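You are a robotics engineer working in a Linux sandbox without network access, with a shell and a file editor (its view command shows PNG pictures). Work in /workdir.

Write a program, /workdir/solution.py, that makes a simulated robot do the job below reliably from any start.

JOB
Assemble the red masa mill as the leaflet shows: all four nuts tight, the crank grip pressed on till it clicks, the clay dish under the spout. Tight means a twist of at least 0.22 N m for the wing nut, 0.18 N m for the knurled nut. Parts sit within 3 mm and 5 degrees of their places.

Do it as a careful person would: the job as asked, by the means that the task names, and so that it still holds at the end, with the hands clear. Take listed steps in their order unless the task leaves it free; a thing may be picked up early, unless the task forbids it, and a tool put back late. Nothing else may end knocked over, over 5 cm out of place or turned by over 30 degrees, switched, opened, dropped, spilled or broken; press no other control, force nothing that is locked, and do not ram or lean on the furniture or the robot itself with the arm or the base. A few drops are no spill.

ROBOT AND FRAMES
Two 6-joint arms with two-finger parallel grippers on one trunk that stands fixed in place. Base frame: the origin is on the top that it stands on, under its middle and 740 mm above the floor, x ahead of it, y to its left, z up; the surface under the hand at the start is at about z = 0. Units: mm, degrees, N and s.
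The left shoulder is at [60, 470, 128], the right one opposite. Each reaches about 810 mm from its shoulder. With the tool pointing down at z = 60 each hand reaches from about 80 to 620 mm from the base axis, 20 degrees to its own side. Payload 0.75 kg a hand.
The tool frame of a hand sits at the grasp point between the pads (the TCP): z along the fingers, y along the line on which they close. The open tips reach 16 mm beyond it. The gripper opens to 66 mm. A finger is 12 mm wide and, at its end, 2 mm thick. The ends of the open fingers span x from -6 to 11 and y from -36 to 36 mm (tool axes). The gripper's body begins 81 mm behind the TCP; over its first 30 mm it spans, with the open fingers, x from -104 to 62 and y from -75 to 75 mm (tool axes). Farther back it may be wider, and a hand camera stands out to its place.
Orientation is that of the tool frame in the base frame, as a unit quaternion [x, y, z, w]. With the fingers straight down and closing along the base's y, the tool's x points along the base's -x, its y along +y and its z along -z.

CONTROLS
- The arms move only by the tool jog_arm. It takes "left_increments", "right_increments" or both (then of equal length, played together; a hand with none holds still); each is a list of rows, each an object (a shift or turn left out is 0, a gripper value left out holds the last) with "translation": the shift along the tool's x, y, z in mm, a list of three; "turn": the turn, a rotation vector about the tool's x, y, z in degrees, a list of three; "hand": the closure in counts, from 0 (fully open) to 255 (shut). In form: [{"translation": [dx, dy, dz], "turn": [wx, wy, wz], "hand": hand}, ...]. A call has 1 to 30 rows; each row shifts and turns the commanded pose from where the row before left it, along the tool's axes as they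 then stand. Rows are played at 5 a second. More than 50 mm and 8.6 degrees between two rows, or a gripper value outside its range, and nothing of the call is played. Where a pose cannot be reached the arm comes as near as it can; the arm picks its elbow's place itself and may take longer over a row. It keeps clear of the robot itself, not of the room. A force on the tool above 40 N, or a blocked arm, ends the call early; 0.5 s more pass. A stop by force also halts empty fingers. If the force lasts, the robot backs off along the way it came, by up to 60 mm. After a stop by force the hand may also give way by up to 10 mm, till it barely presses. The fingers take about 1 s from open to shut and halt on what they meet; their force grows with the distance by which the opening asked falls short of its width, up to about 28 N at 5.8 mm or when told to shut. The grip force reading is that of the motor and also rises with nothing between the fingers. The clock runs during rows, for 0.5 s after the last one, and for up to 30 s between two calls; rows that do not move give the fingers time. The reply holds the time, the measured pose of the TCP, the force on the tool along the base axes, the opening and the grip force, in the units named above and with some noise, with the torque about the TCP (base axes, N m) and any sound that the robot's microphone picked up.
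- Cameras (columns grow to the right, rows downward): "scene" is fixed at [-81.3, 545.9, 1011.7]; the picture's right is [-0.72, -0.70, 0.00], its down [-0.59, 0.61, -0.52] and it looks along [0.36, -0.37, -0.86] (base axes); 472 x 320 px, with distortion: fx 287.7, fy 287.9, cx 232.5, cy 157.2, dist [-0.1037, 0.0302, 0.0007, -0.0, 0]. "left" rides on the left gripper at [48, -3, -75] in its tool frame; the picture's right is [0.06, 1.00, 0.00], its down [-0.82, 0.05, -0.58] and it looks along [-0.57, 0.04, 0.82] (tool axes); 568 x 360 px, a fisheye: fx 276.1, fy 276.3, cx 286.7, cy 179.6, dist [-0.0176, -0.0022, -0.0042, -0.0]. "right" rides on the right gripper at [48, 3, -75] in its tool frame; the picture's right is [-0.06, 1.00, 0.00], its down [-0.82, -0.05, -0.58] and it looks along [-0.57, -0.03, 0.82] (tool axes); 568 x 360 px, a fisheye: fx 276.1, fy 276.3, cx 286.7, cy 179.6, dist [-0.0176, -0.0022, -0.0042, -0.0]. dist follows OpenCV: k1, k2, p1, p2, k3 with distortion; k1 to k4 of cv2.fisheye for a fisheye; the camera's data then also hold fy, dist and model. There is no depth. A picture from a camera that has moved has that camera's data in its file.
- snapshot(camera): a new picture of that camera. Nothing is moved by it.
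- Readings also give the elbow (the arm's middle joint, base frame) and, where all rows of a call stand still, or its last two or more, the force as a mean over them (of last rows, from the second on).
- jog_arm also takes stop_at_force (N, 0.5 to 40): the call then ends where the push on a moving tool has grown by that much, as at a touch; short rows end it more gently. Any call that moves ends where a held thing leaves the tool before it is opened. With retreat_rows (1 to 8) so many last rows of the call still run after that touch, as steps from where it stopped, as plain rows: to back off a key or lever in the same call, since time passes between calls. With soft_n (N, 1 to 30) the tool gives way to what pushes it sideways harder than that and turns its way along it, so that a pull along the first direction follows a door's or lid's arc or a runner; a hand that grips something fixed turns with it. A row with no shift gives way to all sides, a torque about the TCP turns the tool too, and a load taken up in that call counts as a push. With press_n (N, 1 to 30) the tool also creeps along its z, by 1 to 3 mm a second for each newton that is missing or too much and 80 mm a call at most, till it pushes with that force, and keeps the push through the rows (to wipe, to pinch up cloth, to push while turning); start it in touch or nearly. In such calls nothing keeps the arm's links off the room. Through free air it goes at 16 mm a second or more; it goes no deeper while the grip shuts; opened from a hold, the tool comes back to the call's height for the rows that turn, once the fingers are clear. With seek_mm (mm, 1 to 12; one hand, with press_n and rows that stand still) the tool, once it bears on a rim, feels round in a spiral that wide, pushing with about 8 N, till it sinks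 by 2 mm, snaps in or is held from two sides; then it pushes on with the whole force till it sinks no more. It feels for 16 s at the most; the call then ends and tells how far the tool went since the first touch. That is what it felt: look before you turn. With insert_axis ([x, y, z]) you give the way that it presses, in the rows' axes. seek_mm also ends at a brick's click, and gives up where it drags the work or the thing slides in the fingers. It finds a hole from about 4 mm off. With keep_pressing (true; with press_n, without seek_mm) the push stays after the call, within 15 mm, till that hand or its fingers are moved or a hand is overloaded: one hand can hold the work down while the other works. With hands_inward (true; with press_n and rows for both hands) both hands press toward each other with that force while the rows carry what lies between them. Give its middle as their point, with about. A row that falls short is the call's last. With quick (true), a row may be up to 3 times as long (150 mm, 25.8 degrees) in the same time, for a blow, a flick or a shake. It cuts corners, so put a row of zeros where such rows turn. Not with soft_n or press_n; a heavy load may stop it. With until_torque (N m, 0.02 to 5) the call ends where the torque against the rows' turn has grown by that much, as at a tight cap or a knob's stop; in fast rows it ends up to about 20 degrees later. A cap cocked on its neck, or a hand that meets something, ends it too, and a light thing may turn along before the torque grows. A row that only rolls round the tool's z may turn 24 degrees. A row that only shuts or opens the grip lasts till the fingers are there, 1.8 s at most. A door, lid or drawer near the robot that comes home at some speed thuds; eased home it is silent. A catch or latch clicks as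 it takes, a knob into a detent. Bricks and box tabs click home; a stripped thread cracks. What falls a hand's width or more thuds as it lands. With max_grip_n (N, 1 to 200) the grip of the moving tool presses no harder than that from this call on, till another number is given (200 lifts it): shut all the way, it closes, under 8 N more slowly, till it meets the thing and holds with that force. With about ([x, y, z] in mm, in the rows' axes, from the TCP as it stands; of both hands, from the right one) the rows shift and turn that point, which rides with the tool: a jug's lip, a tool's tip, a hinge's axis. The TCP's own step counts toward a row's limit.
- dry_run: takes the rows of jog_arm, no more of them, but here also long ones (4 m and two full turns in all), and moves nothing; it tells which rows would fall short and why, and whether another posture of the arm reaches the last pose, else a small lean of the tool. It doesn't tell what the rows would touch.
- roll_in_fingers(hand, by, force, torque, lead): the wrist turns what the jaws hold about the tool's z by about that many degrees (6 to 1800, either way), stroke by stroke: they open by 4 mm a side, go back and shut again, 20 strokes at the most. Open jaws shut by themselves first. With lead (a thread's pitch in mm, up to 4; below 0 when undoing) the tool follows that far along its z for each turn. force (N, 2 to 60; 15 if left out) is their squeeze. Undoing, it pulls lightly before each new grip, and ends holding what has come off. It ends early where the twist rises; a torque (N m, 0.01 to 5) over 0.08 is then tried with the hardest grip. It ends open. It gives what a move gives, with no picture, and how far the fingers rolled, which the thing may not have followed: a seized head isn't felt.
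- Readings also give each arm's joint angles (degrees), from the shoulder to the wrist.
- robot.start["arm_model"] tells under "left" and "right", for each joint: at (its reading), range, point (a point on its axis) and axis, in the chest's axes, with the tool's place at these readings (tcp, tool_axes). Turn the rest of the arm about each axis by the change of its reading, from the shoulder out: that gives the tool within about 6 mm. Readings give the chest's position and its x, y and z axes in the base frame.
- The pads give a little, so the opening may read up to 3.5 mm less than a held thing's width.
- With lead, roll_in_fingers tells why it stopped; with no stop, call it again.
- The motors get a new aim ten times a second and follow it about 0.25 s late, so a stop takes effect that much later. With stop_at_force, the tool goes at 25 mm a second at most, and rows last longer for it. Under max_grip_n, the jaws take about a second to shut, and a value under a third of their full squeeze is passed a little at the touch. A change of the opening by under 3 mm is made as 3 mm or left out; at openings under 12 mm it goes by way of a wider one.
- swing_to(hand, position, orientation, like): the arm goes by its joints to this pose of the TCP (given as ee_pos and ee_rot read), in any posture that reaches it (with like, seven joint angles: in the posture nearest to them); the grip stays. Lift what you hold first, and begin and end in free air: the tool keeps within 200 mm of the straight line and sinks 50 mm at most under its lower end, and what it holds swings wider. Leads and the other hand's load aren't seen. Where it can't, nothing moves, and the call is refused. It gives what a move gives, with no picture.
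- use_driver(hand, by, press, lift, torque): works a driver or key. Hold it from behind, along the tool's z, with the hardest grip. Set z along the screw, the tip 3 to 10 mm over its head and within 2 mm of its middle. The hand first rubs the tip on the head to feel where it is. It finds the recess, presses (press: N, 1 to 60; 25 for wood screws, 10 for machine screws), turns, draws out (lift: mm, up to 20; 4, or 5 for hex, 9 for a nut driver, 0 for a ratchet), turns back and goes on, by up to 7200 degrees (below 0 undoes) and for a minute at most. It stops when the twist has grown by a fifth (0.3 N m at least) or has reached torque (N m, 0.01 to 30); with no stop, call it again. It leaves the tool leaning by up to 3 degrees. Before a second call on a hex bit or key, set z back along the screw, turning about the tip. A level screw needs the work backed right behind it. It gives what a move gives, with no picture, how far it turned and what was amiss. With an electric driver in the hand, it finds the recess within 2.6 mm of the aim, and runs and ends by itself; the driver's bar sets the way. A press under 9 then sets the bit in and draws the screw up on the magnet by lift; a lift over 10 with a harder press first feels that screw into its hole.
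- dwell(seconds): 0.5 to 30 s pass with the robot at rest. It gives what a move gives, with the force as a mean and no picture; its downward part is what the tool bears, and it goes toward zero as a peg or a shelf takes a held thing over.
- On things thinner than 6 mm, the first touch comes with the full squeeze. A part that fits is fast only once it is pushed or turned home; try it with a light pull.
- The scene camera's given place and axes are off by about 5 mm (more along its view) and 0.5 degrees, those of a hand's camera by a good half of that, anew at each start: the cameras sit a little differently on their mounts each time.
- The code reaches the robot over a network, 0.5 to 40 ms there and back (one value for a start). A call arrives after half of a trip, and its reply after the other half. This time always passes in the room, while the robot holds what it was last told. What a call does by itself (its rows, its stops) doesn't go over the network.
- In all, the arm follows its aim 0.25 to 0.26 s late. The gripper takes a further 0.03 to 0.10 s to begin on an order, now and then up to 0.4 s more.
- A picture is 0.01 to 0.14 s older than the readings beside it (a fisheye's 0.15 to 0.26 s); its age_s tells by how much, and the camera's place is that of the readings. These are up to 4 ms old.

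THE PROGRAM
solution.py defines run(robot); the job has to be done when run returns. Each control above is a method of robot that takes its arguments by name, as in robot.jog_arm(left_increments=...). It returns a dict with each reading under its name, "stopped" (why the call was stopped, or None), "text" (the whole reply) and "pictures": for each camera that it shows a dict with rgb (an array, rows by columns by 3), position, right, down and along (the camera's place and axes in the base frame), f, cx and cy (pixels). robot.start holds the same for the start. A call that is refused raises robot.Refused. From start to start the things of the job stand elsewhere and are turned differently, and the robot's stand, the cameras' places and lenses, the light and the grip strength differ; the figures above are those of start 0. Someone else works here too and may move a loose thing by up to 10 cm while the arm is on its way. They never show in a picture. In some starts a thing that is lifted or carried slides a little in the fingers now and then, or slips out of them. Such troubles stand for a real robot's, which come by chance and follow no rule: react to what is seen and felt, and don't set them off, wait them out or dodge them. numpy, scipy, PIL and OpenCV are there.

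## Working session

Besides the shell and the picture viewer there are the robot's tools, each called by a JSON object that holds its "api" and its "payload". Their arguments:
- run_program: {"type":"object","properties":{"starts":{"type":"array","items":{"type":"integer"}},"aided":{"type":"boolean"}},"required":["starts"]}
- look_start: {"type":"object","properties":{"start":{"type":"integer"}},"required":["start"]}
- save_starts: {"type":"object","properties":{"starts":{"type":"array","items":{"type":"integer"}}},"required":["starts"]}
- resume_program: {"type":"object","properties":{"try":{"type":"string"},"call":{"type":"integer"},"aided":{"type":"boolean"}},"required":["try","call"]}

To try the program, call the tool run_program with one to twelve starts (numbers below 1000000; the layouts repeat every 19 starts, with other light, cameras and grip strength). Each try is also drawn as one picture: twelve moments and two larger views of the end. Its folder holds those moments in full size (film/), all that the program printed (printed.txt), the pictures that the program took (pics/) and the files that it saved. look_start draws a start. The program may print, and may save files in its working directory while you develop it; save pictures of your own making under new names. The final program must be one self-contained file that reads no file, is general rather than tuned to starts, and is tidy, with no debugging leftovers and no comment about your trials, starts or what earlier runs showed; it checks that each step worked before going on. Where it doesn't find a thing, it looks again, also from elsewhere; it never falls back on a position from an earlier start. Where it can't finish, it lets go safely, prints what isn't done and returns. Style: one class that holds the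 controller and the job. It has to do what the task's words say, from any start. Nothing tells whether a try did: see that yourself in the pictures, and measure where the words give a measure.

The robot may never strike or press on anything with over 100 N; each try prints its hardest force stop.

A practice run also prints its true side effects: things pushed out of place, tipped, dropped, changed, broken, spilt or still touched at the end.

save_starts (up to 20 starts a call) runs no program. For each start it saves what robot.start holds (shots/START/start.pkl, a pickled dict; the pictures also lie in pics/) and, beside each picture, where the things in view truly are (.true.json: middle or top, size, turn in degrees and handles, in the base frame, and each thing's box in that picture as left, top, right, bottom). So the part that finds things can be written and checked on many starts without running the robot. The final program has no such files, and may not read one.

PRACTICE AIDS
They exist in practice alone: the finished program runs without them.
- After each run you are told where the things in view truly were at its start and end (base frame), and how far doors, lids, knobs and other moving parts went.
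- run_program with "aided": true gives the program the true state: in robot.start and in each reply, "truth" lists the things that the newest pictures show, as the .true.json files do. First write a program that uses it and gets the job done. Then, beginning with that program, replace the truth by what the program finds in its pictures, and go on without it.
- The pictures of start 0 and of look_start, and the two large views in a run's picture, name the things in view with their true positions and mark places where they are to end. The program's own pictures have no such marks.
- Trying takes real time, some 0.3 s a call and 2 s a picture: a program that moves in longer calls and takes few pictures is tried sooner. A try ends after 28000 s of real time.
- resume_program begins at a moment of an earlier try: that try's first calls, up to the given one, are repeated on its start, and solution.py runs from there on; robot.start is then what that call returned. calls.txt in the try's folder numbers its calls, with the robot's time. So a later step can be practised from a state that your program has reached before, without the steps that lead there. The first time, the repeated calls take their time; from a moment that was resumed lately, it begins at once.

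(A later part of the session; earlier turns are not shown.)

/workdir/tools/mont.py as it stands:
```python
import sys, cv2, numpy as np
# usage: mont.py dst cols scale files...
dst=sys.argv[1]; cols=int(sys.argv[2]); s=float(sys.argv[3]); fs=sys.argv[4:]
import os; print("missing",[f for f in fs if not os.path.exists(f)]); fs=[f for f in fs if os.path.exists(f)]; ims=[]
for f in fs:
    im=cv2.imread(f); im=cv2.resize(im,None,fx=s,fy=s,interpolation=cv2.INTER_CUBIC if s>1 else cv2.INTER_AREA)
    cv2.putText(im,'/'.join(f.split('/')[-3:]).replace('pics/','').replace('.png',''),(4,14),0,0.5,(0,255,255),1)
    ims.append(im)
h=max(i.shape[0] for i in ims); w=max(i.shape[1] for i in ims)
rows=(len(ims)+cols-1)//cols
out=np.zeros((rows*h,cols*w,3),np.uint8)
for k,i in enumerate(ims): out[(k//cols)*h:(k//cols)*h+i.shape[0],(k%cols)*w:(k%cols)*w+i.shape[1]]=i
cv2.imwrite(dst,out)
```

View /workdir/v/ends068.png

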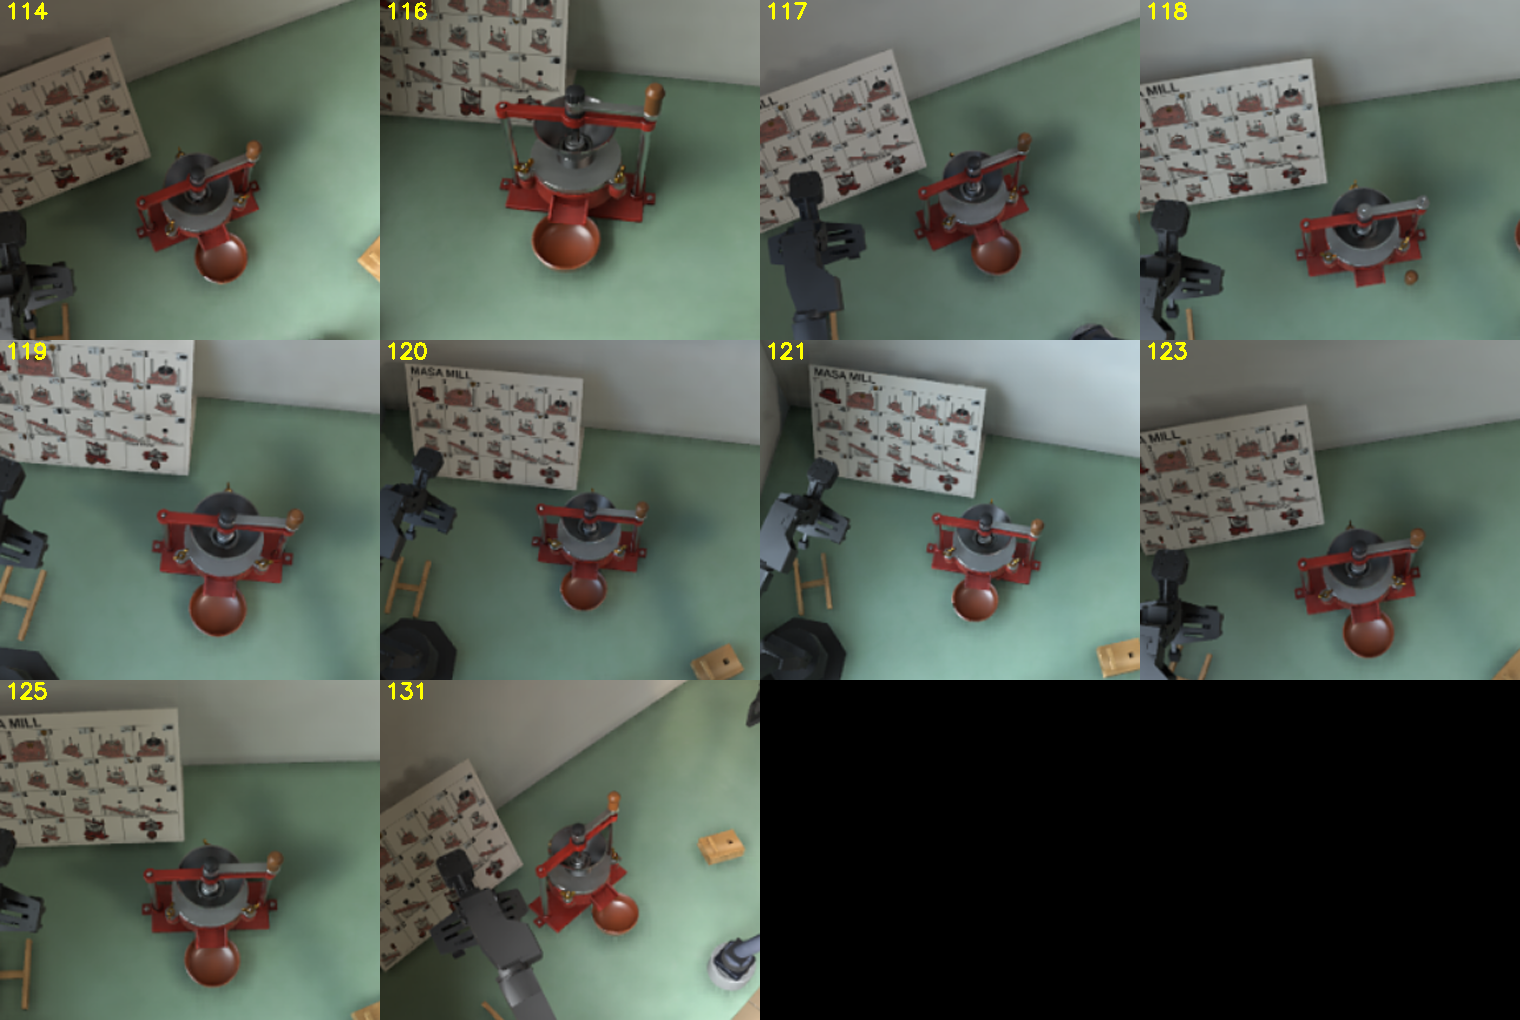

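```bash
cd /workdir; P=runs/068_start118/pics; python tools/mont.py v/k118.png 4 0.72 $P/997_left.png $P/1001_left.png $P/1002_right.png $P/1004_left.png $P/1005_right.png $P/1012_left.png $P/1013_right.png $P/1014_left.png $P/1015_right.png $P/1019_right.png $P/1035_left.png $P/1059_left.png $P/1060_right.png $P/1065_right.png $P/1076_left.png $P/1394_left.png; sed -n 975,1060p runs/068_start118/calls.txt | awk '{printf "%s:%s:%s ",$1,$2,substr($4,1,2)}'
```

```text
missing []
975:1755.5:jo 976:1756.2:sw 977:1757.3:jo 978:1763.1:jo 979:1763.8:sw 980:1766.7:jo 981:1767.9:jo 982:1768.8:jo 983:1769.7:jo 984:1770.7:jo 985:1771.6:jo 986:1772.5:jo 987:1773.3:sw 988:1778.8:jo 989:1779.5:sw 990:1780.5:jo 991:1781.6:jo 992:1782.4:sw 993:1783.3:jo 994:1784.3:jo 995:1784.3:sn 996:1784.4:sn 997:1788.0:jo 998:1788.8:jo 999:1789.8:jo 1000:1791.1:jo 1001:1791.1:sn 1002:1793.4:jo 1003:1794.3:jo 1004:1795.4:jo 1005:1796.8:jo 1006:1797.7:jo 1007:1798.5:jo 1008:1799.3:jo 1009:1800.0:sw 1010:1803.6:jo 1011:1807.2:jo 1012:1807.2:sn 1013:1808.8:jo 1014:1809.8:jo 1015:1810.7:jo 1016:1811.6:jo 1017:1812.7:jo 1018:1813.5:sw 1019:1814.6:jo 1020:1815.5:jo 1021:1816.3:sw 1022:1817.6:jo 1023:1818.4:sw 1024:1819.4:jo 1025:1820.5:jo 1026:1821.3:sw 1027:1822.2:jo 1028:1823.4:jo 1029:1823.5:sn 1030:1823.5:sn 1031:1827.1:jo 1032:1828.1:jo 1033:1829.4:jo 1034:1829.4:sn 1035:1831.5:jo 1036:1832.8:jo 1037:1833.8:jo 1038:1834.5:jo 1039:1835.2:jo 1040:1836.0:sw 1041:1839.3:jo 1042:1843.0:jo 1043:1843.0:sn 1044:1844.8:jo 1045:1845.6:sw 1046:1846.7:jo 1047:1847.6:jo 1048:1848.4:sw 1049:1849.7:jo 1050:1850.4:sw 1051:1851.4:jo 1052:1852.5:jo 1053:1853.3:sw 1054:1854.2:jo 1055:1855.4:jo 1056:1855.4:sn 1057:1855.5:sn 1058:1859.3:jo 1059:1860.3:jo 1060:1861.7:jo 
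```

View /workdir/v/k118.png

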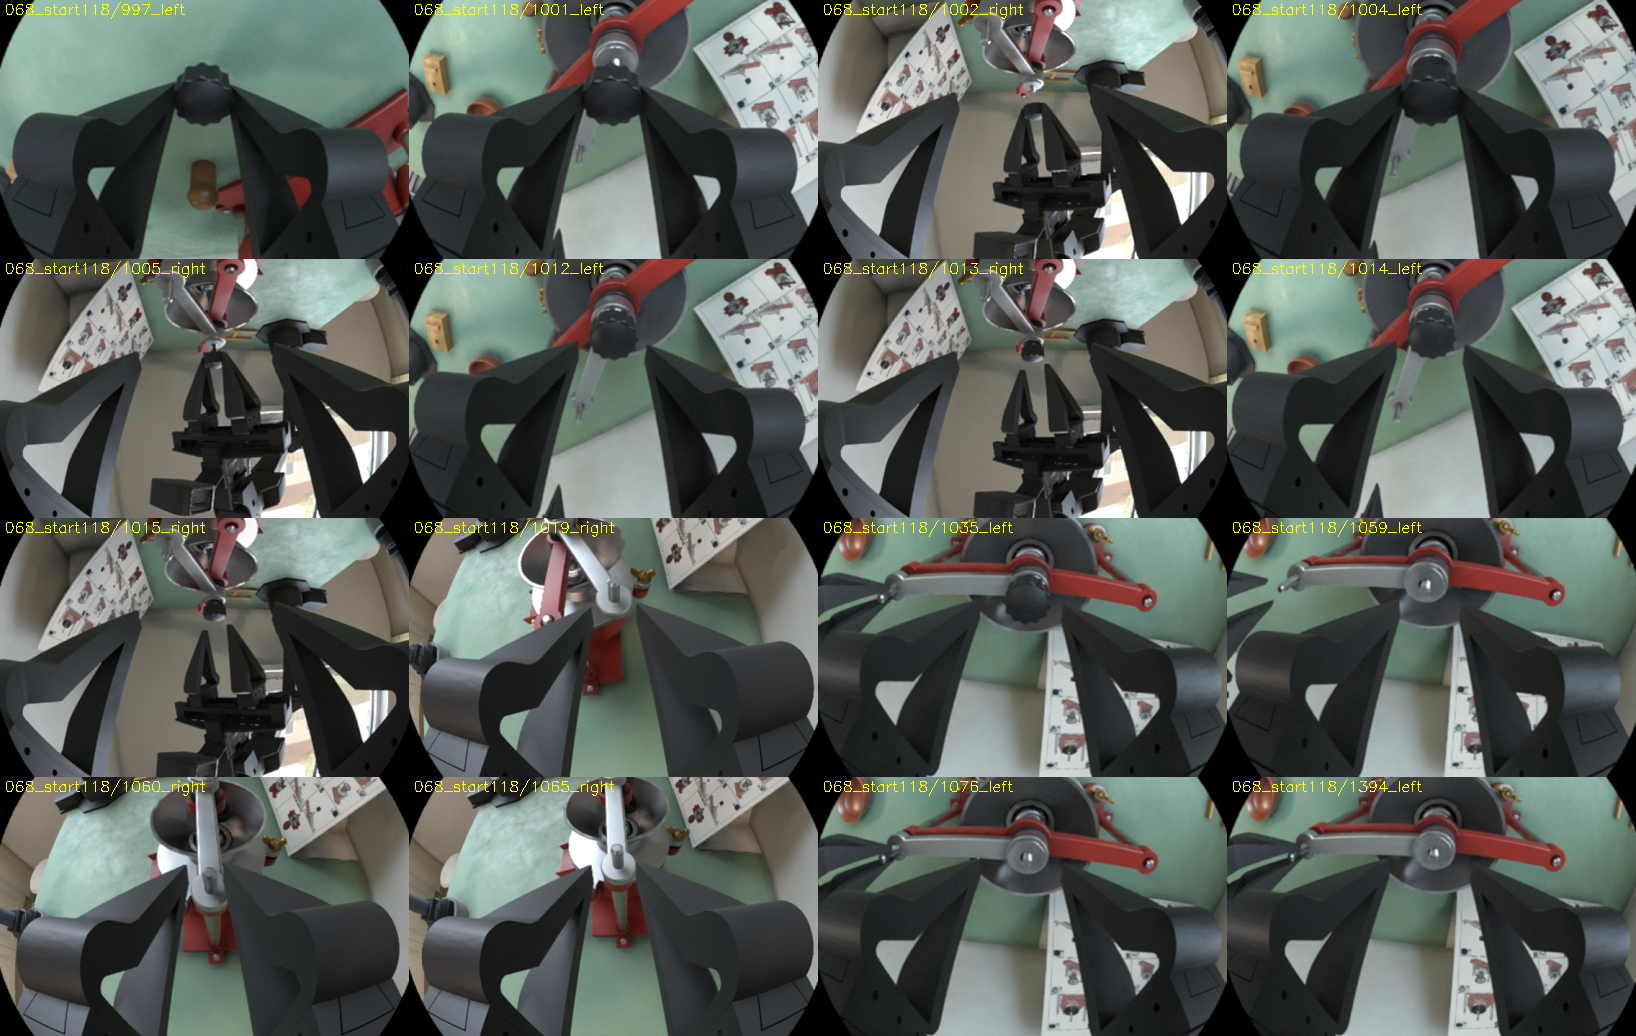

